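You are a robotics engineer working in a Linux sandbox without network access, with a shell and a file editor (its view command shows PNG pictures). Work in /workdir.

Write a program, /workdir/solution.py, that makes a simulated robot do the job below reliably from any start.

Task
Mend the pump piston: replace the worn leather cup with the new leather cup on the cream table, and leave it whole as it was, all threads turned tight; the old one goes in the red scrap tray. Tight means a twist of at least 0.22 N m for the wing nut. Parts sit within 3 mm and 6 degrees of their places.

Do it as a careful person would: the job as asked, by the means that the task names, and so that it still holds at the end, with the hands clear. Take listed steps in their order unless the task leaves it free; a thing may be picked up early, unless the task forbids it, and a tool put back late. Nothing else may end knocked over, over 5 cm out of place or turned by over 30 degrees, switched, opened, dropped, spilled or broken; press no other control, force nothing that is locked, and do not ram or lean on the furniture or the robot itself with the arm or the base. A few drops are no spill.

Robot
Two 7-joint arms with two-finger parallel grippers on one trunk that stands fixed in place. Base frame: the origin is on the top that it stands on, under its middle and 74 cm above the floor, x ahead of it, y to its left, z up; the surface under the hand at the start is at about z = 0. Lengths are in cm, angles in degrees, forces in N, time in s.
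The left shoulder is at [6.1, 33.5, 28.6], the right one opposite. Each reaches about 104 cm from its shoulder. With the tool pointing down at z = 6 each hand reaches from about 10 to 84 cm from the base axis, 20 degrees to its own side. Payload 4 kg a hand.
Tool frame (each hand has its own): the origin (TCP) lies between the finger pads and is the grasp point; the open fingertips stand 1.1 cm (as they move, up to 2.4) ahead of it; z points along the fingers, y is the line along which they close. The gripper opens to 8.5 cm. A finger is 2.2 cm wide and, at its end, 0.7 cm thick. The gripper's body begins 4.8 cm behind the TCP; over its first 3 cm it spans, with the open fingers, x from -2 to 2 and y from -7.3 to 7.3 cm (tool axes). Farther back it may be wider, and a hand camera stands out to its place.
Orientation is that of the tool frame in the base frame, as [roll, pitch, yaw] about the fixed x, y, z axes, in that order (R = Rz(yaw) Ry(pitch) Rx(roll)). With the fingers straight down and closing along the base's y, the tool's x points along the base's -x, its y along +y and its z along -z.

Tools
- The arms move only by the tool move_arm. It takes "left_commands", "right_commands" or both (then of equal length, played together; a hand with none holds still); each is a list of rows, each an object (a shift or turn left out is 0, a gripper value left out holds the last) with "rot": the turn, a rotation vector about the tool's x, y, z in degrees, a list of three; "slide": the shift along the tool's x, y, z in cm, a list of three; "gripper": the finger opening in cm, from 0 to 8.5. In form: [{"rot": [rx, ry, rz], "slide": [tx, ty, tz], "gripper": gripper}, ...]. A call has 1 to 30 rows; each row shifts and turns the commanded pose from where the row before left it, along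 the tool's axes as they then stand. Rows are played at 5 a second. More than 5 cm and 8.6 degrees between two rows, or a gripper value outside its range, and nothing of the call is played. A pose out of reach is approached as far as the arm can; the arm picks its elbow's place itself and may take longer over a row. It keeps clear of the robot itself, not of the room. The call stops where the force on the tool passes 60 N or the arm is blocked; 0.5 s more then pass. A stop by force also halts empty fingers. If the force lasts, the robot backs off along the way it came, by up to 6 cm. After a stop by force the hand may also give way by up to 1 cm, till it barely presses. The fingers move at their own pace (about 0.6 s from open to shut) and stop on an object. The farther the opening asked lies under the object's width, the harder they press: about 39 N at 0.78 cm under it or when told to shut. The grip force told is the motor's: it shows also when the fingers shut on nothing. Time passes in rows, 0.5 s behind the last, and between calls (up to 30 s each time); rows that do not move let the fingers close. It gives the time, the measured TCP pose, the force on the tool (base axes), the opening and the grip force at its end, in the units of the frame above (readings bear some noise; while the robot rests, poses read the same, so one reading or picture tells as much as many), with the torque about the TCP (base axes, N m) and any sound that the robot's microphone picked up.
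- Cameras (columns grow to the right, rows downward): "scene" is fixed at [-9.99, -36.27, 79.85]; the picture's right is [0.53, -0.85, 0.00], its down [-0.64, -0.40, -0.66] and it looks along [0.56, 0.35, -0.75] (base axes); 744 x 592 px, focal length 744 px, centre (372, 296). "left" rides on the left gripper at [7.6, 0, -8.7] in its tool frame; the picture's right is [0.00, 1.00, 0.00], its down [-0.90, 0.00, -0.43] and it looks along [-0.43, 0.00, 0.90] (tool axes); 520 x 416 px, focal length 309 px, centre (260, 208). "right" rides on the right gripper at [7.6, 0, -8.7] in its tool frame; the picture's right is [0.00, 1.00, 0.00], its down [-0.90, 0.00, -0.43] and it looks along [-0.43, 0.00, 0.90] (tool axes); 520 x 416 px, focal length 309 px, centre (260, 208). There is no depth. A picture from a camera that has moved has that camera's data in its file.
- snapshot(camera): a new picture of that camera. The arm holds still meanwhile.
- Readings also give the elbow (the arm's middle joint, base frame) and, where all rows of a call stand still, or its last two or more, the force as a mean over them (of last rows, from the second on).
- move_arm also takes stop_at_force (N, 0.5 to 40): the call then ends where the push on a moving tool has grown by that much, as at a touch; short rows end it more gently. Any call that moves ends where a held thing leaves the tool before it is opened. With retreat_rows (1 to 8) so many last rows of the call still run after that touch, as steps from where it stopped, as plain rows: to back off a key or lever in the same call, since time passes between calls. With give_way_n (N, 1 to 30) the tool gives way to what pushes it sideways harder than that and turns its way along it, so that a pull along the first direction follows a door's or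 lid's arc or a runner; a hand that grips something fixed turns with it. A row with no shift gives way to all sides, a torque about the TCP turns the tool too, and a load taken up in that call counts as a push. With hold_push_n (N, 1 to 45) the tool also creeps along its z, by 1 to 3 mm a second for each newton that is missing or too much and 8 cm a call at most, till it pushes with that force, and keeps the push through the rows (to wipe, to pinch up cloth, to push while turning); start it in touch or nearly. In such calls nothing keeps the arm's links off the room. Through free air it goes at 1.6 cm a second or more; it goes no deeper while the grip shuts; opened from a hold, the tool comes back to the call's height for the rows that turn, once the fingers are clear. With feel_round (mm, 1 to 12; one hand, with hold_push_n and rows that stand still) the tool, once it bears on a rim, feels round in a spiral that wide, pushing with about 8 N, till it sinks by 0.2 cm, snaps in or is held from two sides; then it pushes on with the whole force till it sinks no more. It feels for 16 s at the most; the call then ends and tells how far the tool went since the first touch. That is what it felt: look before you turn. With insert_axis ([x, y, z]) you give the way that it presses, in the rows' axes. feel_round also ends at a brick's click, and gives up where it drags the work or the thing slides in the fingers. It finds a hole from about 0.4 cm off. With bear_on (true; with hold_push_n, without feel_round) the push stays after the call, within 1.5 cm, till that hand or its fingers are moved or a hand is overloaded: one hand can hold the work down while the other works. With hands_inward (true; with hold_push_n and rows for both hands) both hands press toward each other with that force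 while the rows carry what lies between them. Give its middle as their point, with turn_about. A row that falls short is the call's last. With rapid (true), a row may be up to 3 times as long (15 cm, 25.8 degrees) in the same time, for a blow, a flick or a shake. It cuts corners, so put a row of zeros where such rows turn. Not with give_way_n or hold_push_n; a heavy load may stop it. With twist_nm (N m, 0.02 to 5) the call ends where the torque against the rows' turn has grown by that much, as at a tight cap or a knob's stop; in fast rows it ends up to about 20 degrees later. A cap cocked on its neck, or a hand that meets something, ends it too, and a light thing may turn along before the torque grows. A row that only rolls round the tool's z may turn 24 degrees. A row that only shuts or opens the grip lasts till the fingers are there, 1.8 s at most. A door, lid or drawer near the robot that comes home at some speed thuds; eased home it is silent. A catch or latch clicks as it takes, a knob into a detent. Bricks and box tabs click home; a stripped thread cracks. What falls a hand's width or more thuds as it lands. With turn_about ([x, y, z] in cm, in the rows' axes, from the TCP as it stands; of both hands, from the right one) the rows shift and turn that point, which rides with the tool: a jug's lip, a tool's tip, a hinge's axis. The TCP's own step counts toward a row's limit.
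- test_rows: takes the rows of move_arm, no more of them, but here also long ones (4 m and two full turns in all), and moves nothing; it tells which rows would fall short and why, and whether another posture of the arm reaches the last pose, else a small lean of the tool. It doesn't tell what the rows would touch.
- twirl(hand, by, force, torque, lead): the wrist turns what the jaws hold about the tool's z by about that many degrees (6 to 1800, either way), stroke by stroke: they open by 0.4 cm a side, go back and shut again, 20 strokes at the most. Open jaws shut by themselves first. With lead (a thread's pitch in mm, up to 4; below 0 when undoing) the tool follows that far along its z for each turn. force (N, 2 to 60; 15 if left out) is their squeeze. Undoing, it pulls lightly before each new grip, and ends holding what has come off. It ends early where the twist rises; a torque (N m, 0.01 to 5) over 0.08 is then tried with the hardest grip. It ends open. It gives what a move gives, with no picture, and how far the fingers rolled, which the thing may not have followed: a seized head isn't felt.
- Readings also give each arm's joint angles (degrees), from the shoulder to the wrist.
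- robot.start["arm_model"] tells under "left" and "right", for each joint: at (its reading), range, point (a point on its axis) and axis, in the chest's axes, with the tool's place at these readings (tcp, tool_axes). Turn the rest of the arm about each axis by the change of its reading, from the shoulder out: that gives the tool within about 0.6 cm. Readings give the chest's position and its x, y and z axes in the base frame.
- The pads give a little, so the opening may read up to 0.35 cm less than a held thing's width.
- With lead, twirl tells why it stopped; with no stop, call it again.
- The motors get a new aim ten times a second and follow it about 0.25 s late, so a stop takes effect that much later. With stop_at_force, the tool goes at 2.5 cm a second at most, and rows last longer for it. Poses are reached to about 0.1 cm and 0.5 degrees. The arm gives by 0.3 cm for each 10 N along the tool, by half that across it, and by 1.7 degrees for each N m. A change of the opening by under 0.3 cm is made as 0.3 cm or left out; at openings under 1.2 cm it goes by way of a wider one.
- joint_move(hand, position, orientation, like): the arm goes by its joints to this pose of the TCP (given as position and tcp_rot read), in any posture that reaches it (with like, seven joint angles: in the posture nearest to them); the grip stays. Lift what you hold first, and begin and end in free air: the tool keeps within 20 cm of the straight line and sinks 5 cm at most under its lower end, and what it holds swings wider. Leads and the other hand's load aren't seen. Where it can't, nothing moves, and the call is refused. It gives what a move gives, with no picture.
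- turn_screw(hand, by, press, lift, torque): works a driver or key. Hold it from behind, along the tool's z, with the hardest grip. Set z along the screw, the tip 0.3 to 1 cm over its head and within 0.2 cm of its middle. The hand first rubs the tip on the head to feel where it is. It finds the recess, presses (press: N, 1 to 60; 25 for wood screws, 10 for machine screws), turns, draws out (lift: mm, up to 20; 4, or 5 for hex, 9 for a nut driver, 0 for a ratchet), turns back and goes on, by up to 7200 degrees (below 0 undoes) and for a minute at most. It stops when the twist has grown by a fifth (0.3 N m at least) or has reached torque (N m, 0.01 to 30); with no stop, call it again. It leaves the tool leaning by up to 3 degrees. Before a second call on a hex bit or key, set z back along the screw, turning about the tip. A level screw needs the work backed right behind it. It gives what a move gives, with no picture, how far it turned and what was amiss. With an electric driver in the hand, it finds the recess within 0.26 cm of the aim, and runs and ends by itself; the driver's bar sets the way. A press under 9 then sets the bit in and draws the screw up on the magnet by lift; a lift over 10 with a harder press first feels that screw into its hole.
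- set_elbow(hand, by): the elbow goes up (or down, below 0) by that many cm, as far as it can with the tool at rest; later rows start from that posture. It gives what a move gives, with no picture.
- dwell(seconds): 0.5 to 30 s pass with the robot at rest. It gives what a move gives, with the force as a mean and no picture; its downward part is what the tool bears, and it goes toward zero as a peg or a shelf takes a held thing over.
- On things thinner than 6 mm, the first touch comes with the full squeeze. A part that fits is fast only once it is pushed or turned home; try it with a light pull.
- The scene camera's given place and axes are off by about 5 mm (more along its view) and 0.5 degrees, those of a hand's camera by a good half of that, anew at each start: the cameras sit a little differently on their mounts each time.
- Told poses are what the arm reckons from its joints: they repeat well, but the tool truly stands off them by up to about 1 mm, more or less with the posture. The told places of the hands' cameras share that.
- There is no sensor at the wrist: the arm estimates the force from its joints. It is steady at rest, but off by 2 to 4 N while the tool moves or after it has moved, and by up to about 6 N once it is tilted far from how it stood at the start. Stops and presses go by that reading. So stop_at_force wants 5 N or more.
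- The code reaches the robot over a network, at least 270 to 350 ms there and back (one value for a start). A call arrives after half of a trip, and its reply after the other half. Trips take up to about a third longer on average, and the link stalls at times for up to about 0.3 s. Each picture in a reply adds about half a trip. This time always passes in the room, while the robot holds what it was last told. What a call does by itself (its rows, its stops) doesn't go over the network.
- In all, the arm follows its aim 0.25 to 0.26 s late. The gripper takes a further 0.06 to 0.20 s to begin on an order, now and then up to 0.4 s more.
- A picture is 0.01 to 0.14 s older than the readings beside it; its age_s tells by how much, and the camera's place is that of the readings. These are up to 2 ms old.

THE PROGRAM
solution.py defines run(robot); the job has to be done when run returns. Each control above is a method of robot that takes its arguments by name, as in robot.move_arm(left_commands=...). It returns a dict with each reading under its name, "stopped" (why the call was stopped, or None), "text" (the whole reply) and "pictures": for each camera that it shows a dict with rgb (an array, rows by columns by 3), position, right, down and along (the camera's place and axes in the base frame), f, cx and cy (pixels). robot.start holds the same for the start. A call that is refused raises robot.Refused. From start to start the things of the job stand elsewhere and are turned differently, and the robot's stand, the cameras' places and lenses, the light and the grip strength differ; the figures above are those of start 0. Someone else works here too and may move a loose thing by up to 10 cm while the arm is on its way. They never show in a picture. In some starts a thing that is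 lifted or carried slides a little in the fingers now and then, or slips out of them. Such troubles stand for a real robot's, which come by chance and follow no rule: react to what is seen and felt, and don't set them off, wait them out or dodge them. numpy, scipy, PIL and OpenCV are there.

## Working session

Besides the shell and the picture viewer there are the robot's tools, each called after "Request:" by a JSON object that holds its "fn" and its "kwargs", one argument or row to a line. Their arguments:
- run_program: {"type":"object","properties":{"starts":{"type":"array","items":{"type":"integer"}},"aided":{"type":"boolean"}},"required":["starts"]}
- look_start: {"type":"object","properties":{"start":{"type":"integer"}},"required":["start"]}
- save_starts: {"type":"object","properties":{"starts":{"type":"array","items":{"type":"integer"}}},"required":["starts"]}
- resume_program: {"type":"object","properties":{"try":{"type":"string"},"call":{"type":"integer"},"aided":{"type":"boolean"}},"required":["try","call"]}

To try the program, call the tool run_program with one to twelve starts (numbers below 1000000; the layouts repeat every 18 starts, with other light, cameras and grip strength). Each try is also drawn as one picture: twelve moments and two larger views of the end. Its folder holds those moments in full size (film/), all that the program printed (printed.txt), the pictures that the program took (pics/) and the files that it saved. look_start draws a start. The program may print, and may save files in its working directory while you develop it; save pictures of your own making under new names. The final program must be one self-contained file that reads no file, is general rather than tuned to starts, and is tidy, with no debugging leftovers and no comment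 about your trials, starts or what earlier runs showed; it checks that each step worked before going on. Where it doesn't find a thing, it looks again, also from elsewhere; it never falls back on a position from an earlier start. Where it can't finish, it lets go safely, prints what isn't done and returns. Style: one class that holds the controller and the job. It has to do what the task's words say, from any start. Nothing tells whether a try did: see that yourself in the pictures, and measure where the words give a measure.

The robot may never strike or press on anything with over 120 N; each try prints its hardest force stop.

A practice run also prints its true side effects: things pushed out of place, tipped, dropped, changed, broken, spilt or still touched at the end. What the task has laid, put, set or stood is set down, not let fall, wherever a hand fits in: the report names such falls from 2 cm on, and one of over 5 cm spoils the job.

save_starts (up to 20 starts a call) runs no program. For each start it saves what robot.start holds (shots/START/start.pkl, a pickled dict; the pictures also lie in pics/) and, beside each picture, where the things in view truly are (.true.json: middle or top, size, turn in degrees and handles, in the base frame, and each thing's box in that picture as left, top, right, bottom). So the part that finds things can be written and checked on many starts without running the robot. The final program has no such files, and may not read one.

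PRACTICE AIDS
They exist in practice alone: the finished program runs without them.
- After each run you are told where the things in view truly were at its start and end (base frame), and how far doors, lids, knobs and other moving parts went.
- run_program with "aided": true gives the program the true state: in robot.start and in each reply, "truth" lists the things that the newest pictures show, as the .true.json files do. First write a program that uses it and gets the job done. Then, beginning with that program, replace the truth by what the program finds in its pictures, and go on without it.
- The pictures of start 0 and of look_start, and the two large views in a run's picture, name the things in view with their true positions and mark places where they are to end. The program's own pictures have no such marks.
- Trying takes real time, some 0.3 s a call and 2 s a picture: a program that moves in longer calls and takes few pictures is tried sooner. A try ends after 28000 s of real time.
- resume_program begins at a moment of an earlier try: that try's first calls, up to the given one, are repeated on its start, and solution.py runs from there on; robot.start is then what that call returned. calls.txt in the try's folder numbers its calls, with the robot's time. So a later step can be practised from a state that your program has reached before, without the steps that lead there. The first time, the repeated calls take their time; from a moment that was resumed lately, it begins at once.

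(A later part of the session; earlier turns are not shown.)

View /workdir/runs/013_start0/film.png

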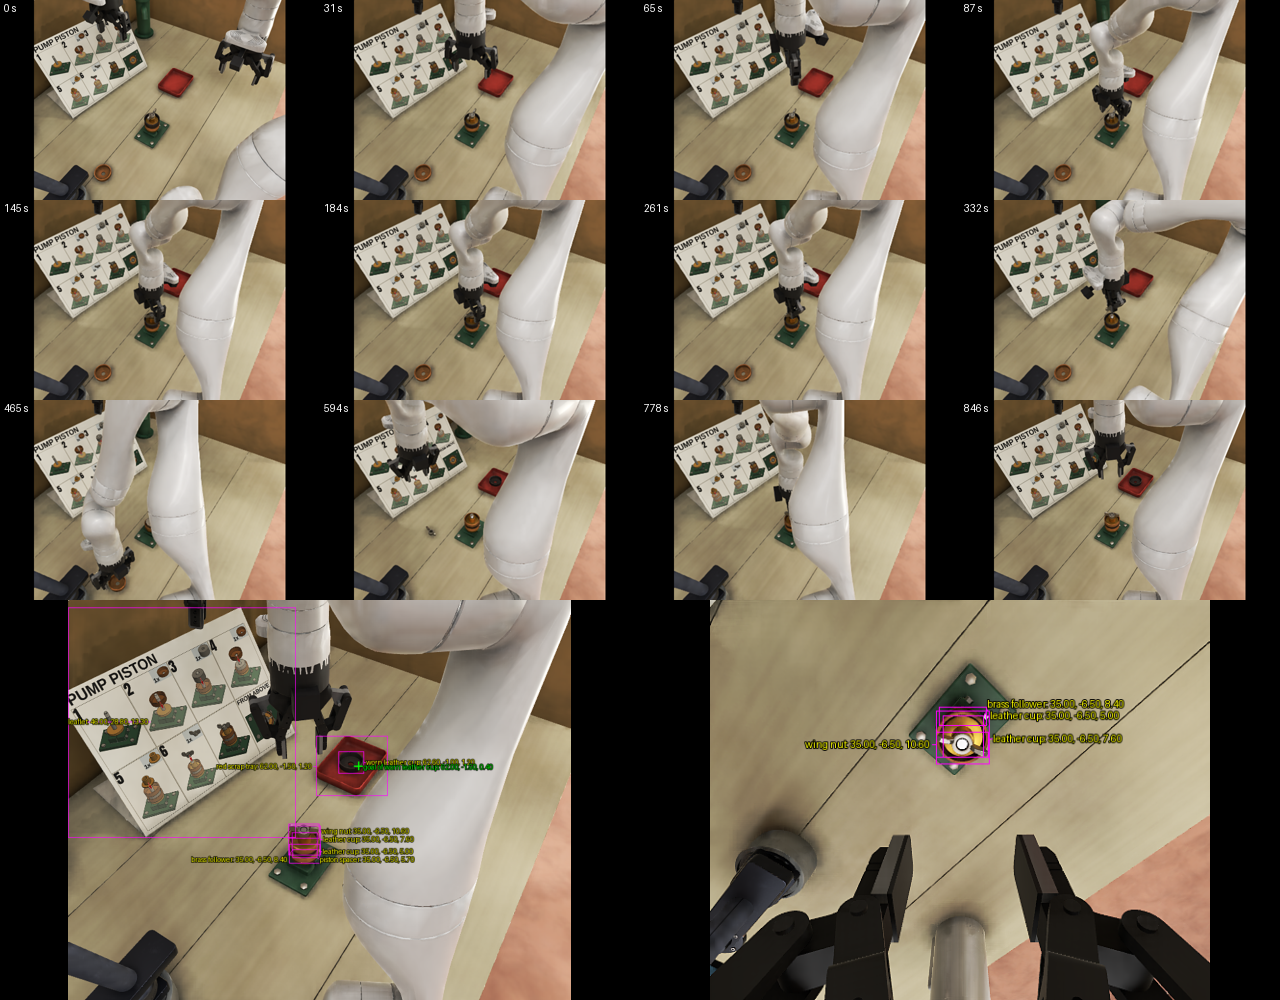

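```bash
cd /workdir && cut -c1-190 runs/013_start0/log.txt | sed -n 211,480p | sed -e 's/ el \[[^]]*\]//' 
```

```text
   #135 r1 310.0 [35.09, -6.51, 13.11] y-27 l0 F [-0.9, -0.4, 0.4] Mz -0.02 g 6.36 0.0 j7 62.4 
   #136 r23 315.5 [35.1, -6.52, 13.12] y153 l0 F [-0.5, -0.2, -0.1] Mz 0.07 g 6.36 0.1 j7 -83.4 stop_at_force=20 
   #137 r2 316.7 [35.01, -6.56, 13.25] y153 l0 F [0.7, -1.1, -0.5] Mz 0.03 g 6.36 0.1 j7 -84.0 stop_at_force=20 
   #138 r2 318.1 [35.0, -6.55, 13.2] y153 l0 F [0.7, -1.7, -0.3] Mz 0.07 g 6.36 0.1 j7 -83.5 stop_at_force=20 
   #139 r1 319.8 [35.0, -6.56, 13.17] y153 l0 F [0.2, -2.1, 0.1] Mz 0.05 g 2.08 38.7 j7 -83.5 
   #140 r23 325.3 [35.04, -6.61, 13.17] y-27 l0 F [-4.4, 1.1, 0.8] Mz 0.06 g 2.08 38.6 j7 62.8 
   > nut_is_free
    #141 r3 327.0 [35.21, -6.67, 13.46] y-27 l0 F [-0.5, -0.8, -0.2] Mz 0.02 g 2.08 38.2 j7 62.8 
   = nut_is_free -> True
   > grip wing nut <35.05,-6.57,10.90 y-27 t0.0>
    #142 r1 328.1 [35.16, -6.65, 13.46] y-27 l0 F [-0.5, -0.6, -0.1] Mz 0.03 g 2.08 38.6 j7 62.7 
   = grip -> True
  = unscrew -> True
  #143 r4 329.7 [35.16, -6.65, 14.93] y-27 l0 F [-1.0, -0.7, -1.5] Mz -0.1 g 2.08 38.7 j7 64.0 stop_at_force=15 
  > check_grip
     T wing nut [35.2, -6.6, 13.3] y 159.0 t 0
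   #144 snap right
   = fit (<35.28,-6.58,12.14 y-20 t1.0>,0.48,<0.00,0.00,0.00 y-0 t0.0>) in tool <-0.14,0.09,2.77 y-7 t179.1>
  = check_grip -> True
 = take_off -> True
 > free_spot
 = free_spot -> [26.5, 6.0, 0.0]
 > lay [26.5, 6.0, 0.0]
  #145 r2 332.5 [35.14, -6.67, 16.43] y-27 l0 F [0.1, 0.0, -2.0] Mz -0.01 g 2.08 38.8 j7 65.4 
  #146 r11 335.6 [26.47, 6.16, 16.59] y-109 l1 F [-0.2, -1.0, -0.3] Mz 0.01 g 2.08 38.8 j7 -18.8 
  #147 r4 337.3 [26.4, 6.07, 6.68] y-109 l1 F [0.4, 1.7, 0.5] Mz 0.03 g 2.08 38.9 j7 -26.2 
  > check_grip
     T wing nut [26.4, 6.2, 5.1] y 77.0 t 1
   #148 snap right
   = fit (<26.48,5.98,3.83 y-103 t1.1>,0.51,<0.00,0.00,0.00 y-0 t0.0>) in tool <-0.27,0.10,2.90 y-6 t177.9>
  = check_grip -> True
  #149 r8 341.1 [26.46, 6.03, 3.6] y-109 l2 F [-0.1, -0.2, 1.0] Mz 0.2 g 2.08 38.6 j7 -28.8 stop_at_force=10 
  #150 r10 344.0 [26.41, 6.13, 2.67] y-109 l2 F [1.1, -1.5, 5.3] Mz 0.17 g 2.08 38.8 j7 -30.7 stop_at_force=6 
  #151 r1 346.1 [26.39, 6.1, 2.66] y-109 l2 F [0.9, 0.0, 0.7] Mz 0.13 g 3.67 0.0 j7 -30.7 
  #152 r4 347.7 [26.4, 6.17, 10.83] y-109 l2 F [0.0, -0.9, -0.6] Mz -0.06 g 3.67 0.0 j7 -23.2 
    T wing nut [26.4, 6.3, 1.1] y 78.0 t 0
  #153 snap right
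  > find view wing nut
   = identify wing nut (26.50,6.00,0.00) -> (<26.47,6.20,0.00 y63 t0.0>,0.40)
   = coloured wing nut <26.47,6.20,0.00 y63 t0.0> -> 0.94
   = identify wing nut (26.50,6.50,0.00) -> (<26.47,6.20,0.00 y63 t0.0>,0.40)
   = identify wing nut (34.50,-1.00,0.00) -> (<33.34,-1.70,1.50 y-0 t129.0>,0.37)
   = identify wing nut (40.00,-3.00,1.00) -> (<39.19,-2.75,1.00 y80 t0.0>,0.28)
   = identify wing nut (7.50,6.00,0.00) -> (<8.17,6.42,1.50 y-20 t129.0>,0.25)
   = identify wing nut (22.50,1.50,0.00) -> (<24.48,1.37,1.50 y-14 t129.0>,0.27)
  = find -> <26.47,6.20,0.00 y63 t0.0>
 = lay -> True
> set_aside follower
 > on_rod follower
  #154 r3 355.0 [26.41, 6.22, 17.54] y-109 l2 F [-0.7, 1.1, -0.1] Mz -0.08 g 4.96 0.0 j7 -18.4 
  #155 r5 356.8 [35.13, -6.61, 17.48] y-137 l0 F [-0.1, 0.4, 0.2] Mz -0.07 g 4.96 0.1 j7 -20.6 
  #156 r2 358.1 [34.96, -6.52, 17.47] y-137 l0 F [0.4, 0.1, 0.5] Mz -0.03 g 4.96 0.0 j7 -20.8 
  #157 snap right
  = fit (<35.05,-6.57,7.23 y-0 t0.0>,0.66,<0.00,0.00,0.00 y-0 t0.0>) in tool 
  = coloured follower <35.05,-6.57,7.23 y-0 t0.0> -> 0.84
 = on_rod -> <35.05,-6.57,7.23 y-0 t0.0>
 > take_off follower <35.05,-6.57,7.23 y-0 t0.0> 0
  #158 r2 360.0 [34.98, -6.75, 14.5] y-137 l0 F [0.2, 0.6, 1.6] Mz 0.2 g 4.96 0.1 j7 -23.5 
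  #159 r2 361.3 [35.06, -6.59, 14.52] y-137 l0 F [0.2, 0.0, 0.6] Mz 0.08 g 4.96 0.1 j7 -23.0 
  #160 r9 363.9 [35.12, -6.57, 10.98] y-137 l0 F [-0.6, -0.8, 2.0] Mz 0.29 g 4.96 0.1 j7 -26.7 stop_at_force=10 
  #161 r2 365.3 [34.95, -6.52, 10.98] y-137 l0 F [-0.1, -1.5, 1.5] Mz 0.13 g 4.96 0.0 j7 -27.0 stop_at_force=10 
  #162 r2 366.5 [35.12, -6.56, 11.0] y-137 l0 F [-0.6, 0.7, 0.3] Mz 0.03 g 4.96 0.0 j7 -26.7 stop_at_force=10 
  #163 r2 367.9 [35.04, -6.61, 10.97] y-137 l0 F [-0.4, 0.1, 0.4] Mz -0.02 g 4.96 0.0 j7 -26.7 stop_at_force=10 
  > grip follower <35.05,-6.57,7.20 y-0 t0.0>
   #164 r1 369.3 [35.05, -6.6, 10.98] y-137 l0 F [-0.4, 0.3, 0.5] Mz -0.01 g 2.31 38.7 j7 -26.7 
  = grip -> True
  #165 r12 372.6 [34.99, -6.61, 16.04] y-137 l0 F [0.0, -0.9, -2.0] Mz -0.04 g 2.31 38.5 j7 -22.1 stop_at_force=15 
  > check_grip
     T brass follower [35.0, -6.5, 13.4] y 0.0 t 0
   #166 snap right
   = fit (<35.00,-6.61,12.10 y-0 t1.0>,0.63,<0.00,0.00,0.00 y-0 t0.0>) in tool <-0.16,0.10,3.94 y-137 t179.2>
  = check_grip -> True
 = take_off -> True
 > free_spot
 = free_spot -> [46.5, -17.5, 0.0]
 > lay [46.5, -17.5, 0.0]
  #167 r2 375.0 [35.05, -6.57, 16.49] y-137 l0 F [0.8, 0.1, -2.9] Mz -0.09 g 2.31 39.0 j7 -21.7 
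  #168 r5 376.9 [46.65, -17.43, 16.52] y-152 l1 F [-0.7, -0.4, -0.5] Mz 0.14 g 2.31 39.0 j7 -13.5 
  #169 r4 378.6 [46.56, -17.22, 7.92] y-152 l1 F [-0.9, -0.8, -0.3] Mz 0.09 g 2.31 38.7 j7 -18.3 
  > check_grip
     T brass follower [46.5, -17.2, 5.3] y -15.0 t 1
   #170 snap right
   = fit (<46.42,-17.28,3.91 y-15 t0.0>,0.64,<0.00,0.00,0.00 y-0 t0.0>) in tool <-0.23,0.10,4.05 y-137 t179.4>
  = check_grip -> True
  #171 r8 382.1 [46.59, -17.44, 4.7] y-153 l1 F [0.5, 0.1, 0.9] Mz 0.11 g 2.31 39.0 j7 -20.4 stop_at_force=10 
  #172 r9 384.9 [46.72, -17.29, 3.8] y-152 l1 F [-0.8, -0.2, 2.1] Mz 0.11 g 2.31 38.3 j7 -21.4 stop_at_force=6 ['stopped in row 9 (right hand): the force on the tool changed
  #173 r1 386.4 [46.72, -17.29, 3.8] y-152 l1 F [-0.3, 0.1, 1.9] Mz 0.12 g 3.97 0.1 j7 -21.4 
  #174 r3 388.0 [46.71, -17.3, 11.04] y-152 l1 F [-0.3, -1.0, -0.2] Mz 0.03 g 3.97 0.0 j7 -16.4 
    T brass follower [46.7, -17.2, 1.2] y -15.0 t 0
  #175 snap right
  > find view follower
   = identify follower (46.50,-17.50,0.00) -> (<46.70,-17.28,0.00 y-0 t0.0>,0.68)
   = coloured follower <46.70,-17.28,0.00 y-0 t0.0> -> 0.94
  = find -> <46.70,-17.28,0.00 y-0 t0.0>
 = lay -> True
> scrap
 > on_rod worn cup
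  #176 r3 390.4 [46.68, -17.32, 17.41] y-152 l1 F [-0.5, 1.1, -0.3] Mz 0.1 g 7.69 0.1 j7 -12.3 
  #177 r5 392.3 [34.96, -6.57, 17.55] y-137 l0 F [1.1, 0.0, -0.9] Mz 0.11 g 7.69 0.0 j7 -21.4 
  #178 r2 393.6 [35.13, -6.63, 17.43] y-137 l0 F [-0.4, 0.9, -0.4] Mz 0.03 g 7.69 0.1 j7 -20.8 
  #179 snap right
  = fit (<35.05,-6.57,6.63 y-0 t0.0>,0.55,<0.00,0.00,0.00 y-0 t0.0>) in tool 
  = coloured worn cup <35.05,-6.57,6.63 y-0 t0.0> -> 0.87
 = on_rod -> <35.05,-6.57,6.63 y-0 t0.0>
 > take_off worn cup <35.05,-6.57,6.63 y-0 t0.0> 15
  #180 r3 395.8 [34.78, -6.88, 14.58] y-138 l15 F [0.3, 0.5, 0.9] Mz 0.09 g 7.69 0.0 j7 -36.7 
  #181 r2 397.0 [34.91, -6.68, 14.47] y-137 l15 F [0.4, -0.9, 0.7] Mz 0.15 g 7.69 0.0 j7 -35.8 
  #182 r12 400.3 [34.82, -6.7, 9.11] y-137 l15 F [-0.4, -0.5, 0.3] Mz 0.11 g 7.69 0.0 j7 -48.2 stop_at_force=10 
  #183 r2 401.5 [34.92, -6.79, 9.36] y-137 l15 F [-0.4, -0.1, -0.7] Mz 0.06 g 7.69 0.1 j7 -47.5 stop_at_force=10 
  #184 r2 402.8 [34.94, -6.62, 9.23] y-137 l15 F [0.0, -0.6, -0.1] Mz 0.13 g 7.69 0.0 j7 -47.8 stop_at_force=10 
  #185 r2 404.1 [34.84, -6.74, 9.2] y-137 l15 F [0.9, 0.0, -0.4] Mz 0.11 g 7.64 0.1 j7 -48.6 stop_at_force=10 
  > grip worn cup <35.05,-6.57,6.80 y-0 t0.0>
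   #186 r1 406.1 [34.84, -6.72, 9.31] y-137 l15 F [0.4, -0.3, 0.5] Mz 0.08 g 5.12 10.0 j7 -48.4 
  = grip -> True
  #187 r13 409.6 [34.86, -6.68, 14.72] y-137 l15 F [-0.4, 0.2, -0.3] Mz -0.16 g 5.12 8.8 j7 -35.0 stop_at_force=15 
  > check_grip
     T worn leather cup [35.0, -6.5, 13.1] y 0.0 t 0
   #188 snap right
   = fit (<35.09,-6.49,12.14 y-3 t0.0>,0.49,<0.00,0.00,0.00 y-0 t0.0>) in tool <-0.54,0.09,2.58 y-136 t165.3>
  = check_grip -> True
 = take_off -> True
 > locate scrap tray fn (31.00,16.50)
  #189 r2 411.6 [34.88, -6.69, 16.42] y-137 l15 F [-0.4, -0.9, -0.3] Mz -0.07 g 5.12 9.3 j7 -31.3 
  #190 r7 414.0 [58.1, -3.52, 16.49] y-150 l15 F [0.0, -0.5, -1.1] Mz -0.08 g 5.12 8.5 j7 -25.3 
  #191 r2 415.3 [58.09, -3.63, 16.51] y-150 l15 F [-0.9, -1.0, -1.2] Mz 0.02 g 5.12 9.1 j7 -26.1 
    T worn leather cup [58.3, -3.4, 14.8] y -13.0 t 0
  #192 snap right
  > find view scrap tray
   = identify scrap tray (62.27,-1.21,0.00) -> (<62.51,-1.17,-0.00 y0 t0.0>,0.44)
   = coloured scrap tray <62.51,-1.17,-0.00 y0 t0.0> -> 0.79
   = identify scrap tray (63.00,-1.00,0.00) -> (<62.51,-1.17,-0.00 y-180 t0.0>,0.44)
  = find -> <62.51,-1.17,-0.00 y0 t0.0>
 = locate -> <62.51,-1.17,-0.00 y0 t0.0>
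 > lay [62.51, -1.17, 0.4]
  #193 r5 419.2 [62.28, -1.42, 16.48] y-122 l15 F [-0.1, -1.3, 0.0] Mz 0.07 g 5.12 9.6 j7 7.9 
  #194 r4 420.8 [62.32, -1.14, 7.02] y-122 l15 F [-0.5, -0.1, -0.3] Mz 0.03 g 5.12 8.6 j7 4.5 
  > check_grip
     T worn leather cup [62.4, -0.9, 5.4] y 15.0 t 0
     T pump barrel [85.0, 30.8, 10.8] y -50.0 t 0
   #195 snap right
   = fit (<62.52,-0.98,4.51 y13 t0.2>,0.55,<0.00,0.00,0.00 y-0 t0.0>) in tool <-0.54,0.09,2.55 y-136 t164.9>
  = check_grip -> True
  #196 r8 424.2 [62.28, -1.33, 3.67] y-123 l15 F [0.9, -1.2, 1.0] Mz 0.2 g 5.12 9.1 j7 3.1 stop_at_force=10 
  #197 r9 427.1 [62.42, -1.19, 2.86] y-122 l15 F [0.1, -1.1, 1.8] Mz 0.1 g 5.12 8.9 j7 3.2 stop_at_force=6 ['stopped in row 9 (right hand): the force on the tool changed by 
  #198 r1 428.4 [62.43, -1.18, 2.86] y-122 l15 F [0.0, -0.7, 1.4] Mz 0.11 g 6.72 0.2 j7 3.2 
  #199 r4 430.1 [62.39, -1.2, 11.09] y-122 l15 F [0.1, -0.2, 0.3] Mz 0.0 g 6.72 0.1 j7 6.5 
    T worn leather cup [62.6, -1.0, 1.2] y 15.0 t 0
  #200 snap right
  > find view worn cup
   = identify worn cup (62.51,-1.17,0.40) -> (<62.62,-0.96,0.40 y-0 t0.0>,0.51)
   = coloured worn cup <62.62,-0.96,0.40 y-0 t0.0> -> 0.86
  = find -> <62.62,-0.96,0.40 y-0 t0.0>
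 = lay -> True
> refit new cup
 > pick new cup
  #201 r1 432.2 [62.39, -1.21, 11.03] y-122 l15 F [0.0, -0.1, 0.2] Mz -0.01 g 7.64 0.1 j7 6.5 
  > locate new cup fn
   #202 r3 433.7 [62.38, -1.17, 16.49] y-122 l15 F [0.2, -0.9, -0.7] Mz 0.1 g 7.64 0.1 j7 7.9 
   #203 r14 437.3 [12.17, -1.75, 16.47] y-165 l0 F [1.3, 0.1, -0.8] Mz 0.06 g 7.64 0.1 j7 -83.4 
   #204 r2 438.7 [12.34, -1.63, 16.49] y-165 l0 F [0.1, -0.5, -0.5] Mz 0.09 g 7.64 0.1 j7 -82.4 
   #205 snap right
   > find view new cup
    = identify new cup (12.26,-1.68,0.00) -> (<12.32,-1.88,-0.00 y-0 t0.0>,0.57)
    = coloured new cup <12.32,-1.88,-0.00 y-0 t0.0> -> 0.91
   = find -> <12.32,-1.88,-0.00 y-0 t0.0>
   #206 r4 441.1 [12.16, -2.02, 8.04] y-165 l0 F [0.6, -1.0, 1.1] Mz 0.06 g 7.64 0.1 j7 -94.9 
   #207 snap right
   > find view new cup
    = identify new cup (12.32,-1.88,0.00) -> (<12.31,-1.88,0.00 y-0 t0.0>,0.61)
    = coloured new cup <12.31,-1.88,0.00 y-0 t0.0> -> 0.91
   = find -> <12.31,-1.88,0.00 y-0 t0.0>
  = locate -> <12.31,-1.88,0.00 y-0 t0.0>
  #208 r2 443.2 [12.2, -2.04, 7.9] y-165 l0 F [-0.1, -0.5, 0.9] Mz 0.22 g 7.64 0.0 j7 -95.0 
  #209 r2 444.5 [12.33, -1.95, 5.27] y-165 l0 F [0.4, -0.5, 1.3] Mz 0.2 g 7.64 0.2 j7 -98.5 
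  #210 r2 445.8 [12.29, -1.85, 5.28] y-165 l0 F [0.6, -0.5, 1.0] Mz 0.14 g 7.64 0.1 j7 -98.6 
  #211 r8 448.5 [12.57, -1.86, 2.69] y-165 l1 F [-0.6, -1.2, 1.2] Mz 0.11 g 7.64 0.4 j7 -102.9 stop_at_force=10 ['stopped in row 8 (right hand): the force on the tool change
    T leather cup [12.7, -7.5, 2.1] y -93.0 t 35
  #212 snap right
  > find view new cup
   = identify new cup (12.31,-1.88,0.00) -> (<11.49,-2.23,1.60 y-180 t180.0>,0.12)
   = identify new cup (10.00,-7.00,0.00) -> (<7.20,-6.00,0.00 y-0 t0.0>,0.06)
   = identify new cup (14.50,-9.00,0.00) -> (<13.49,-7.13,1.60 y-180 t180.0>,0.25)
  #213 r4 451.2 [12.58, -1.9, 8.0] y-165 l1 F [-0.1, -0.4, -0.1] Mz 0.07 g 7.64 0.0 j7 -94.7 
 = pick -> False
 > pick new cup
  #214 r1 452.4 [12.57, -1.9, 7.97] y-165 l1 F [-0.1, -0.3, -0.1] Mz 0.07 g 7.64 0.1 j7 -94.7 
  > locate new cup fn
   #215 r4 454.1 [12.37, -1.86, 16.54] y-165 l0 F [0.1, 0.1, -0.2] Mz -0.01 g 7.64 0.1 j7 -82.6 
     T leather cup [12.1, -7.9, 0.8] y -99.0 t 0
   #216 snap right
   > find view new cup
    = identify new cup (12.31,-1.88,0.00) -> (<12.67,-2.21,1.60 y-180 t180.0>,0.13)
    = identify new cup (12.00,-8.00,0.00) -> (<12.19,-7.94,-0.00 y-0 t0.0>,0.59)
    = coloured new cup <12.19,-7.94,-0.00 y-0 t0.0> -> 0.89
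   = find -> <12.19,-7.94,-0.00 y-0 t0.0>
   #217 r9 457.7 [12.0, -8.02, 16.46] y-105 l0 F [-0.4, 0.4, -0.1] Mz 0.12 g 7.64 0.0 j7 -25.2 
   #218 r2 459.0 [12.23, -8.01, 16.54] y-105 l0 F [-1.0, 0.9, -1.1] Mz 0.01 g 7.64 0.1 j7 -24.6 
   #219 snap right
   > find view new cup
    = identify new cup (12.19,-7.94,0.00) -> (<12.17,-7.98,-0.00 y-0 t0.0>,0.55)
    = coloured new cup <12.17,-7.98,-0.00 y-0 t0.0> -> 0.92
   = find -> <12.17,-7.98,-0.00 y-0 t0.0>
   #220 r4 461.5 [12.09, -8.06, 7.95] y-105 l0 F [-0.4, -0.3, 1.1] Mz 0.21 g 7.64 0.1 j7 -45.8 
   #221 snap right
   > find view new cup
    = identify new cup (12.17,-7.98,0.00) -> (<12.19,-7.96,0.00 y-0 t0.0>,0.61)
    = coloured new cup <12.19,-7.96,0.00 y-0 t0.0> -> 0.92
   = find -> <12.19,-7.96,0.00 y-0 t0.0>
  = locate -> <12.19,-7.96,0.00 y-0 t0.0>
  #222 r2 463.7 [12.19, -8.15, 7.96] y-105 l0 F [0.5, 0.1, 1.1] Mz 0.06 g 7.64 0.1 j7 -44.8 
  #223 r2 465.0 [12.21, -7.99, 5.25] y-105 l0 F [-0.5, 0.0, 0.6] Mz 0.12 g 7.64 0.1 j7 -53.1 
  #224 r8 467.5 [12.14, -7.98, 2.19] y-105 l0 F [0.2, -0.3, 0.1] Mz 0.23 g 7.64 0.0 j7 -64.7 stop_at_force=10 
  #225 snap right
  > find view new cup
   = identify new cup (12.19,-7.96,0.00) -> (<12.20,-7.92,0.00 y-0 t0.0>,0.51)
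   = coloured new cup <12.20,-7.92,0.00 y-0 t0.0> -> 0.90
  = find -> <12.20,-7.92,0.00 y-0 t0.0>
  > grip new cup <12.19,-7.96,0.00 y-0 t0.0>
   #226 r1 470.2 [12.16, -7.98, 2.26] y-105 l0 F [0.4, 0.0, 0.1] Mz 0.24 g 5.21 11.5 j7 -64.5 
  = grip -> True
  #227 r4 471.9 [12.17, -8.0, 4.27] y-105 l0 F [0.6, 0.4, -0.7] Mz -0.01 g 5.21 11.5 j7 -57.1 
  > check_grip
     T leather cup [12.1, -8.0, 2.8] y -99.0 t 0
   #228 snap right
   = fit (<12.22,-8.03,1.88 y-1 t0.5>,0.61,<0.00,0.00,0.00 y-0 t0.0>) in tool <-0.20,0.09,2.41 y-104 t180.0>
  = check_grip -> True
 = pick -> True
 > slide_on new cup
  > aim_at_rod 0
   #229 r5 474.7 [12.18, -7.92, 16.43] y-105 l0 F [0.2, -0.1, 0.4] Mz 0.0 g 5.21 11.2 j7 -25.2 
   #230 r7 477.0 [35.2, -6.38, 16.56] y-137 l0 F [-0.9, -0.1, 0.1] Mz 0.09 g 5.21 10.7 j7 -25.6 
   #231 r2 478.2 [35.06, -6.37, 14.71] y-137 l0 F [0.1, -0.7, 0.8] Mz 0.12 g 5.21 11.2 j7 -27.5 
   > check_grip
      T leather cup [35.0, -6.3, 13.3] y -131.0 t 0
    #232 snap right
    = fit (<35.04,-6.42,12.31 y-33 t0.4>,0.63,<0.00,0.00,0.00 y-0 t0.0>) in tool <-0.24,0.09,2.45 y-104 t179.7>
   = check_grip -> True
   #233 r3 481.1 [35.05, -6.5, 13.51] y-137 l0 F [-0.2, 0.1, 0.0] Mz 0.1 g 5.21 11.3 j7 -27.8 stop_at_force=10 
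   #234 r2 482.4 [35.17, -6.27, 13.58] y-137 l0 F [-1.3, -0.8, -0.5] Mz 0.07 g 5.21 11.2 j7 -28.3 stop_at_force=10 
   #235 r2 483.7 [35.14, -6.45, 13.59] y-137 l0 F [-0.9, 0.0, 0.0] Mz 0.07 g 5.21 10.8 j7 -27.7 stop_at_force=10 
  = aim_at_rod -> <35.05,-6.57,11.10 y-32 t0.0>
  #236 r30 486.2 [35.15, -6.31, 12.8] y-137 l0 F [0.8, -0.2, 1.9] Mz 0.17 g 5.21 11.2 j7 -28.4 stop_at_force=6 ['stopped in row 8 (right hand): the force on the tool changed
  #237 r5 506.7 [34.84, -6.73, 8.61] y-139 l0 F [0.3, 2.0, 4.0] Mz 0.04 g 5.35 19.7 j7 -33.2 hold_push_n=6 feel_round=5 ['the right tool went since the first touch: [-0.27, 
  #238 r1 508.6 [34.83, -6.74, 8.61] y-139 l0 F [0.3, 0.5, -0.7] Mz 0.05 g 6.95 0.1 j7 -33.2 
 = slide_on -> True
 > on_rod new cup
  #239 r4 510.4 [34.99, -6.74, 17.25] y-137 l0 F [0.9, -0.3, 0.4] Mz 0.08 g 7.69 0.1 j7 -22.8 
    T leather cup [35.0, -6.5, 7.6] y -124.0 t 0
  #240 snap right
  = fit (<35.05,-6.57,6.80 y-0 t0.0>,0.57,<0.00,0.00,0.00 y-0 t0.0>) in tool 
  = coloured new cup <35.05,-6.57,6.80 y-0 t0.0> -> 0.86
 = on_rod -> <35.05,-6.57,6.80 y-0 t0.0>
> refit follower
 > pick follower
  #241 r1 512.3 [34.99, -6.74, 17.25] y-137 l0 F [0.9, -0.2, 0.5] Mz 0.07 g 4.96 0.0 j7 -22.8 
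  > locate follower fn
   #242 r5 514.3 [46.68, -17.32, 17.23] y-150 l0 F [-1.1, 0.7, 1.2] Mz 0.1 g 4.96 0.1 j7 -13.2 
   #243 r2 515.7 [46.72, -17.3, 16.52] y-150 l0 F [-0.2, -0.7, 1.3] Mz 0.17 g 4.96 0.2 j7 -13.6 
   #244 snap right
   > find view follower
    = identify follower (46.70,-17.28,0.00) -> (<46.69,-17.27,0.00 y-0 t0.0>,0.64)
    = coloured follower <46.69,-17.27,0.00 y-0 t0.0> -> 0.92
   = find -> <46.69,-17.27,0.00 y-0 t0.0>
   #245 r4 518.4 [46.55, -17.35, 7.98] y-150 l0 F [0.4, 0.4, 0.2] Mz 0.15 g 4.96 0.3 j7 -19.0 
   #246 snap right
   > find view follower
    = identify follower (46.69,-17.27,0.00) -> (<46.72,-17.27,0.00 y-0 t0.0>,0.66)
    = coloured follower <46.72,-17.27,0.00 y-0 t0.0> -> 0.94
   = find -> <46.72,-17.27,0.00 y-0 t0.0>
  = locate -> <46.72,-17.27,0.00 y-0 t0.0>
```

```bash
cd /workdir && grep -n -i "left" dev/aided.py | head -20
```

```text
41:        ex=[l for l in o['text'].split('\n') if not l.startswith(('left_','right_','time','chest')) and 'joints allow' not in l]
65:        p0,R0=s.pose('left'); p=np.array([36,20,70.]); R=down(-25,-35)
69:        s.mv(rows,'park',h='left')
74:            if o['stopped'] and s.held and s.last['right_finger_gap']<(1.5 if s.held in(NUT,FOL) else 4.9) or o['stopped'] and 'left the tool' in o['stopped']: raise Lost()
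```

```bash
cd /workdir && cut -c1-190 runs/013_start0/log.txt | sed -n 481,720p | sed -e 's/ el \[[^]]*\]//' | grep -v -e "coloured" -e "> find" -e "= find" | sed -n 1,200p | awk 'NR<105 || NR>160'
```

```text
  #247 r2 520.6 [46.68, -17.45, 7.98] y-150 l0 F [0.6, -0.1, 0.2] Mz 0.08 g 4.96 0.0 j7 -18.9 
  #248 r2 521.9 [46.65, -17.25, 6.81] y-150 l0 F [0.3, 0.3, 0.3] Mz 0.14 g 4.96 0.1 j7 -19.7 
  #249 r2 523.1 [46.78, -17.25, 6.73] y-150 l0 F [-0.1, 0.0, 1.2] Mz 0.08 g 4.96 0.1 j7 -19.2 
  #250 r2 524.5 [46.7, -17.3, 6.78] y-150 l0 F [0.2, 0.4, 0.6] Mz 0.01 g 4.96 0.0 j7 -20.2 
  #251 r8 527.0 [46.69, -17.31, 3.71] y-150 l0 F [-0.9, 0.7, 1.8] Mz 0.23 g 4.96 0.1 j7 -21.9 stop_at_force=10 
  #252 snap right
   = identify follower (46.72,-17.27,0.00) -> (<46.74,-17.27,-0.00 y-0 t0.0>,0.66)
  > grip follower <46.72,-17.27,0.00 y-0 t0.0>
   #253 r1 530.0 [46.72, -17.31, 3.74] y-150 l0 F [-0.7, 0.4, 1.8] Mz 0.19 g 2.31 38.9 j7 -21.9 
  = grip -> True
  #254 r4 531.6 [46.78, -17.29, 5.78] y-150 l0 F [-0.3, -1.6, -1.2] Mz -0.06 g 2.31 38.8 j7 -20.3 
  > check_grip
     T brass follower [46.8, -17.2, 3.2] y -15.0 t 0
   #255 snap right
   = fit (<46.72,-17.31,1.84 y0 t0.0>,0.66,<0.00,0.00,0.00 y-0 t0.0>) in tool <-0.21,0.11,3.95 y-150 t179.5>
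  = check_grip -> True
 = pick -> True
 > slide_on follower
  > aim_at_rod 0
   #256 r4 534.4 [46.72, -17.24, 16.51] y-150 l0 F [-1.2, -0.7, -0.8] Mz -0.05 g 2.31 38.8 j7 -13.5 
   #257 r5 536.2 [35.09, -6.34, 16.42] y-137 l0 F [-0.7, -0.2, -0.3] Mz 0.08 g 2.31 39.1 j7 -23.3 
   #258 r2 537.5 [35.23, -6.3, 16.29] y-137 l1 F [-0.3, 0.1, -0.3] Mz 0.07 g 2.31 39.1 j7 -23.7 
   > check_grip
      T brass follower [35.2, -6.2, 13.8] y -3.0 t 1
    #259 snap right
    = fit (<35.17,-6.38,12.34 y13 t0.7>,0.63,<0.00,0.00,0.00 y-0 t0.0>) in tool <-0.23,0.10,3.98 y-150 t179.1>
   = check_grip -> True
   #260 r3 540.0 [35.12, -6.49, 15.06] y-137 l1 F [0.4, -0.2, 0.6] Mz 0.16 g 2.31 38.3 j7 -24.6 stop_at_force=10 
   #261 r2 541.3 [35.18, -6.35, 15.04] y-137 l1 F [0.1, -0.6, -0.6] Mz 0.05 g 2.31 38.9 j7 -24.7 stop_at_force=10 
  = aim_at_rod -> <35.05,-6.57,11.10 y13 t0.0>
  #262 r30 543.7 [35.21, -6.34, 14.31] y-137 l1 F [-1.1, 0.5, 1.8] Mz 0.27 g 2.31 38.9 j7 -25.2 stop_at_force=6 ['stopped in row 8 (right hand): the force on the tool change
  #263 r5 550.0 [35.03, -6.66, 12.71] y-137 l1 F [0.5, 0.9, 1.7] Mz 0.31 g 2.31 38.6 j7 -26.4 hold_push_n=6 feel_round=5 ['the right tool went since the first touch: [-0.18,
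  #264 r5 556.4 [35.06, -6.63, 10.93] y-137 l1 F [1.1, -0.9, 2.1] Mz 0.18 g 2.31 39.0 j7 -27.2 hold_push_n=6 feel_round=5 ['the right tool went since the first touch: [0.04,
  #265 r1 557.7 [35.06, -6.62, 10.92] y-137 l1 F [0.8, -0.5, 1.5] Mz 0.18 g 3.97 0.1 j7 -27.2 
 = slide_on -> True
 > on_rod follower
  #266 r3 559.2 [35.03, -6.6, 17.5] y-137 l0 F [-0.6, -0.2, -0.1] Mz 0.04 g 5.08 0.1 j7 -22.5 
    T brass follower [35.0, -6.5, 8.4] y -3.0 t 0
  #267 snap right
  = fit (<35.05,-6.57,7.22 y-0 t0.0>,0.64,<0.00,0.00,0.00 y-0 t0.0>) in tool 
 = on_rod -> <35.05,-6.57,7.22 y-0 t0.0>
> refit wing nut
 > pick wing nut
  #268 r1 561.1 [35.02, -6.6, 17.47] y-137 l0 F [-0.6, -0.4, 0.1] Mz 0.07 g 4.43 0.2 j7 -22.5 
  > locate wing nut fn
   #269 r5 563.2 [26.47, 6.22, 17.55] y-117 l0 F [0.0, -0.4, 0.5] Mz 0.04 g 4.47 0.1 j7 -25.5 
   #270 r2 564.5 [26.49, 6.22, 16.5] y-116 l0 F [-0.7, 0.8, 2.4] Mz 0.21 g 4.47 0.0 j7 -25.6 
   #271 snap right
    = identify wing nut (26.47,6.20,0.00) -> (<26.44,6.17,0.00 y63 t0.0>,0.38)
    = identify wing nut (27.00,7.00,0.00) -> (<26.44,6.17,0.00 y63 t0.0>,0.38)
    = identify wing nut (4.00,5.50,0.00) -> (<2.87,6.15,1.21 y-84 t90.0>,0.36)
    = identify wing nut (34.00,-1.00,0.00) -> (<33.18,-1.68,1.50 y-13 t129.0>,0.29)
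    = identify wing nut (18.50,0.50,0.00) -> (<16.57,-2.76,1.21 y-42 t90.0>,0.48)
   #272 r14 572.3 [15.53, -2.07, 16.41] y138 l0 F [1.2, 0.3, 0.4] Mz 0.04 g 4.47 0.0 j7 -124.3 
   #273 r2 573.6 [15.61, -1.84, 16.5] y138 l0 F [-0.1, -0.6, 0.4] Mz 0.06 g 4.47 0.1 j7 -123.6 
   #274 snap right
    = identify wing nut (15.60,-1.89,0.00) -> (<14.79,0.51,1.50 y180 t129.0>,0.14)
    = identify wing nut (26.00,6.00,0.00) -> (<24.76,6.46,1.21 y170 t90.0>,0.27)
    = identify wing nut (2.50,5.00,0.00) -> (<0.92,5.33,1.50 y-82 t129.0>,0.34)
    = identify wing nut (24.00,22.00,0.00) -> (<23.58,23.12,1.21 y-6 t90.0>,0.34)
    = identify wing nut (4.00,-4.50,0.00) -> (<5.72,-3.93,1.21 y-36 t90.0>,0.24)
    = identify wing nut (7.00,0.50,0.00) -> (<6.63,1.26,1.21 y171 t90.0>,0.17)
   #275 r5 580.9 [15.59, -1.88, 30.99] y138 l0 F [0.4, -0.4, 0.4] Mz 0.01 g 4.47 0.1 j7 -116.7 
   #276 r17 585.2 [16.57, -2.74, 30.98] y-109 l15 F [-1.9, -0.1, -0.1] Mz -0.06 g 4.47 0.1 j7 5.8 
   #277 r2 586.5 [16.58, -2.73, 30.97] y-109 l15 F [-1.9, -0.1, -0.3] Mz -0.06 g 4.47 0.1 j7 5.7 
   #278 snap right
    = identify wing nut (15.60,-1.89,0.00) -> (<14.38,0.64,1.21 y90 t90.0>,0.30)
    = identify wing nut (26.50,6.50,0.00) -> (<26.19,6.08,2.07 y-110 t180.0>,0.44)
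    = identify wing nut (10.00,-29.50,0.00) -> (<11.69,-31.42,1.21 y170 t90.0>,0.31)
    = identify wing nut (5.50,-0.50,0.00) -> (<5.81,-2.77,1.21 y-38 t90.0>,0.29)
    = identify wing nut (3.50,4.00,0.00) -> (<2.24,5.88,1.21 y-101 t90.0>,0.33)
    = identify wing nut (-7.00,-3.00,0.00) -> (<-6.02,-1.79,1.21 y-80 t90.0>,0.32)
   #279 r5 592.6 [26.14, 5.94, 30.93] y-117 l15 F [0.1, -0.8, -0.1] Mz -0.04 g 4.47 0.0 j7 -2.6 
   #280 r2 594.0 [26.15, 6.03, 31.04] y-117 l15 F [-0.1, -1.6, -0.1] Mz 0.03 g 4.47 0.1 j7 -2.7 
   #281 snap right
    = identify wing nut (26.19,6.08,0.00) -> (<26.43,6.26,2.07 y-102 t180.0>,0.49)
   #282 r12 598.5 [26.41, 6.14, 31.1] y168 l0 F [0.5, 0.0, 0.5] Mz 0.1 g 4.47 0.1 j7 -75.7 
   #283 r5 600.4 [26.44, 6.24, 16.44] y168 l0 F [-0.3, 0.7, 0.6] Mz 0.11 g 4.47 0.1 j7 -77.0 
   #284 snap right
    = identify wing nut (26.43,6.26,0.00) -> (<26.45,6.19,0.00 y78 t0.0>,0.47)
   #285 r12 605.3 [26.31, 6.15, 16.51] y-102 l0 F [-1.0, 0.1, -0.7] Mz 0.12 g 4.47 0.0 j7 -0.3 
   #286 r4 607.0 [26.37, 6.21, 7.94] y-102 l0 F [-0.3, -0.4, 1.1] Mz 0.12 g 4.47 0.1 j7 -4.3 
   #287 snap right
    = identify wing nut (26.45,6.19,0.00) -> (<26.47,6.24,0.00 y78 t0.0>,0.54)
  = locate -> <26.47,6.24,0.00 y78 t0.0>
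  #288 r2 610.2 [26.45, 6.07, 7.97] y-102 l0 F [-0.5, -0.6, 1.1] Mz 0.07 g 4.47 0.1 j7 -4.1 
  #289 r2 611.4 [26.47, 6.19, 5.6] y-102 l0 F [-0.2, -0.8, 1.0] Mz 0.22 g 4.47 0.0 j7 -5.3 
  #290 r7 613.7 [26.5, 6.31, 2.67] y-102 l1 F [1.2, 0.1, 0.7] Mz 0.2 g 4.47 0.0 j7 -6.9 stop_at_force=10 
  #291 snap right
   = identify wing nut (26.47,6.24,0.00) -> (<26.50,6.27,0.00 y78 t0.0>,0.59)
  > grip wing nut <26.47,6.24,0.00 y78 t0.0>
   #292 r1 616.7 [26.51, 6.3, 2.68] y-102 l0 F [1.1, 0.2, 0.7] Mz 0.21 g 2.08 38.7 j7 -6.9 
  = grip -> True
  #293 r3 618.2 [26.5, 6.27, 4.72] y-102 l0 F [-0.2, 1.4, -1.1] Mz -0.07 g 2.08 39.2 j7 -5.8 
  > check_grip
     T wing nut [26.5, 6.2, 3.1] y 78.0 t 1
   #294 snap right
   = fit (<26.52,6.11,1.91 y78 t0.0>,0.49,<0.00,0.00,0.00 y-0 t0.0>) in tool <-0.35,0.09,2.83 y180 t180.0>
  = check_grip -> True
 = pick -> True
 > screw_on
  > aim_at_rod 90
   #295 r4 621.2 [26.5, 6.33, 16.53] y-102 l0 F [-0.7, -0.4, 0.0] Mz 0.08 g 2.08 38.8 j7 0.3 
   #296 r8 623.8 [34.71, -6.4, 16.43] y-48 l0 F [0.9, 0.6, -0.6] Mz 0.17 g 2.08 38.5 j7 65.1 
  #346 r1 762.9 [34.98, -6.57, 12.21] y133 l0 F [-0.1, -0.7, -0.1] Mz 0.1 g 6.4 0.1 j7 -82.1 
  #347 r23 768.4 [35.11, -6.45, 12.31] y-47 l0 F [-0.1, 0.6, 0.5] Mz 0.06 g 6.4 0.0 j7 65.3 stop_at_force=20 
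  #348 r2 769.6 [35.02, -6.52, 12.19] y-47 l0 F [-0.7, -0.8, -0.1] Mz 0.09 g 6.4 0.1 j7 65.1 stop_at_force=20 
  #349 r2 770.9 [35.04, -6.58, 12.26] y-47 l0 F [-0.3, -0.2, 0.4] Mz 0.07 g 6.4 0.0 j7 65.3 stop_at_force=20 
  #350 r1 772.4 [35.0, -6.62, 12.28] y-47 l0 F [-1.7, -0.6, 1.1] Mz 0.01 g 1.91 39.0 j7 65.3 
  #351 r23 777.8 [34.95, -6.57, 12.2] y133 l0 F [-3.0, -0.4, -0.3] Mz 0.12 g 1.91 38.9 j7 -82.1 twist_nm=0.4 
  #352 r1 779.7 [35.18, -6.48, 12.22] y133 l1 F [-0.7, 0.2, -0.7] Mz 0.01 g 6.4 0.0 j7 -81.9 
  #353 r23 785.2 [35.04, -6.62, 12.3] y-47 l0 F [0.3, 0.1, 0.0] Mz 0.05 g 6.4 0.2 j7 65.0 stop_at_force=20 
  #354 r2 786.4 [35.0, -6.55, 12.16] y-47 l0 F [-0.4, -0.1, -0.4] Mz 0.03 g 6.4 0.0 j7 65.3 stop_at_force=20 
  #355 r2 787.8 [35.13, -6.58, 12.29] y-47 l0 F [-1.0, 0.1, -0.9] Mz -0.07 g 6.4 0.0 j7 65.4 stop_at_force=20 
  #356 r1 789.5 [35.04, -6.66, 12.25] y-47 l0 F [0.0, 0.1, 0.5] Mz 0.14 g 1.91 38.6 j7 65.2 
  #357 r23 795.0 [34.92, -6.55, 12.19] y133 l1 F [-2.0, -2.2, -0.5] Mz 0.07 g 1.91 38.9 j7 -81.9 twist_nm=0.4 
  #358 r1 796.5 [35.05, -6.39, 12.3] y133 l1 F [-0.3, 0.3, -0.8] Mz 0.04 g 6.4 0.1 j7 -81.9 
  #359 r23 801.9 [35.08, -6.64, 12.27] y-47 l0 F [0.0, 0.6, 0.4] Mz 0.05 g 6.4 0.1 j7 65.1 stop_at_force=20 
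  #360 r2 803.2 [35.03, -6.54, 12.26] y-47 l0 F [0.2, -0.2, -0.2] Mz 0.04 g 6.4 0.0 j7 64.8 stop_at_force=20 
  #361 r1 804.9 [34.98, -6.57, 12.25] y-47 l0 F [-1.9, -1.4, 0.2] Mz 0.18 g 1.91 38.4 j7 64.9 
  #362 r23 810.2 [35.06, -6.65, 12.17] y142 l0 F [-1.5, -1.9, 0.1] Mz 0.16 g 1.99 39.0 j7 -74.5 twist_nm=0.4 ['stopped in row 23 (right hand): the torque grew by the amount 
  > pull_tight 0.11
   #363 r2 811.5 [35.03, -6.65, 12.17] y139 l0 F [-0.2, -2.0, -0.4] Mz 0.6 g 1.99 39.2 j7 -76.6 
   #364 r2 812.8 [35.03, -6.65, 12.16] y136 l0 F [-0.7, -0.9, 0.9] Mz 0.54 g 2.04 38.1 j7 -79.2 
   #365 r2 814.1 [35.02, -6.65, 12.16] y133 l0 F [-0.8, -1.2, 0.9] Mz 0.43 g 2.04 38.5 j7 -81.7 
   #366 r2 815.4 [34.98, -6.62, 12.15] y130 l0 F [-0.9, -0.6, 0.9] Mz 0.44 g 2.08 38.7 j7 -84.4 
   #367 r2 816.8 [35.01, -6.66, 12.15] y127 l0 F [0.6, -1.3, 0.6] Mz 0.27 g 2.08 39.1 j7 -86.9 
   #368 r2 818.1 [34.98, -6.62, 12.15] y124 l0 F [-0.1, 0.3, -0.1] Mz 0.33 g 2.08 39.0 j7 -89.3 
  = pull_tight -> False
  #369 r1 819.5 [34.99, -6.64, 12.14] y124 l0 F [-0.6, 0.3, 0.2] Mz 0.15 g 6.4 0.1 j7 -89.4 
  #370 r23 825.0 [35.05, -6.65, 12.19] y-56 l0 F [0.4, -0.7, 0.0] Mz 0.05 g 6.4 0.2 j7 58.0 stop_at_force=20 
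  #371 r2 826.3 [35.06, -6.58, 12.29] y-56 l0 F [-0.2, -0.5, 0.1] Mz 0.05 g 6.4 0.0 j7 58.2 stop_at_force=20 
  #372 r1 828.0 [35.01, -6.58, 12.26] y-56 l0 F [-2.6, -2.0, 0.6] Mz 0.22 g 2.08 38.3 j7 58.2 
  #373 r22 830.5 [34.98, -6.53, 12.22] y-89 l0 F [-1.2, 0.2, -0.9] Mz 0.1 g 1.95 39.1 j7 31.2 twist_nm=0.4 ['stopped in row 5 (right hand): the torque grew by the amount ask
  > pull_tight 0.11
   #374 r2 831.7 [34.98, -6.55, 12.22] y-92 l0 F [0.1, -1.6, -0.1] Mz 0.53 g 1.99 38.7 j7 29.4 
   #375 r2 833.0 [34.99, -6.53, 12.22] y-95 l0 F [-0.9, 1.1, 0.5] Mz 0.47 g 2.04 39.0 j7 27.0 
   #376 r2 834.2 [34.98, -6.57, 12.22] y-98 l0 F [0.1, -0.3, 0.6] Mz 0.73 g 2.04 38.7 j7 24.6 
   #377 r2 835.6 [34.99, -6.59, 12.24] y-100 l0 F [-0.5, -0.7, 2.9] Mz 1.0 g 2.08 39.0 j7 22.7 
   #378 r1 837.4 [35.02, -6.6, 12.23] y-101 l0 F [-0.6, 0.3, 1.7] Mz 0.13 g 6.45 0.1 j7 21.7 
   #379 r2 838.7 [35.02, -6.6, 12.22] y-101 l0 F [-0.6, 0.3, 1.6] Mz 0.14 g 6.45 0.1 j7 21.7 
  = pull_tight -> True
 = screw_on -> True
 > on_rod wing nut
```

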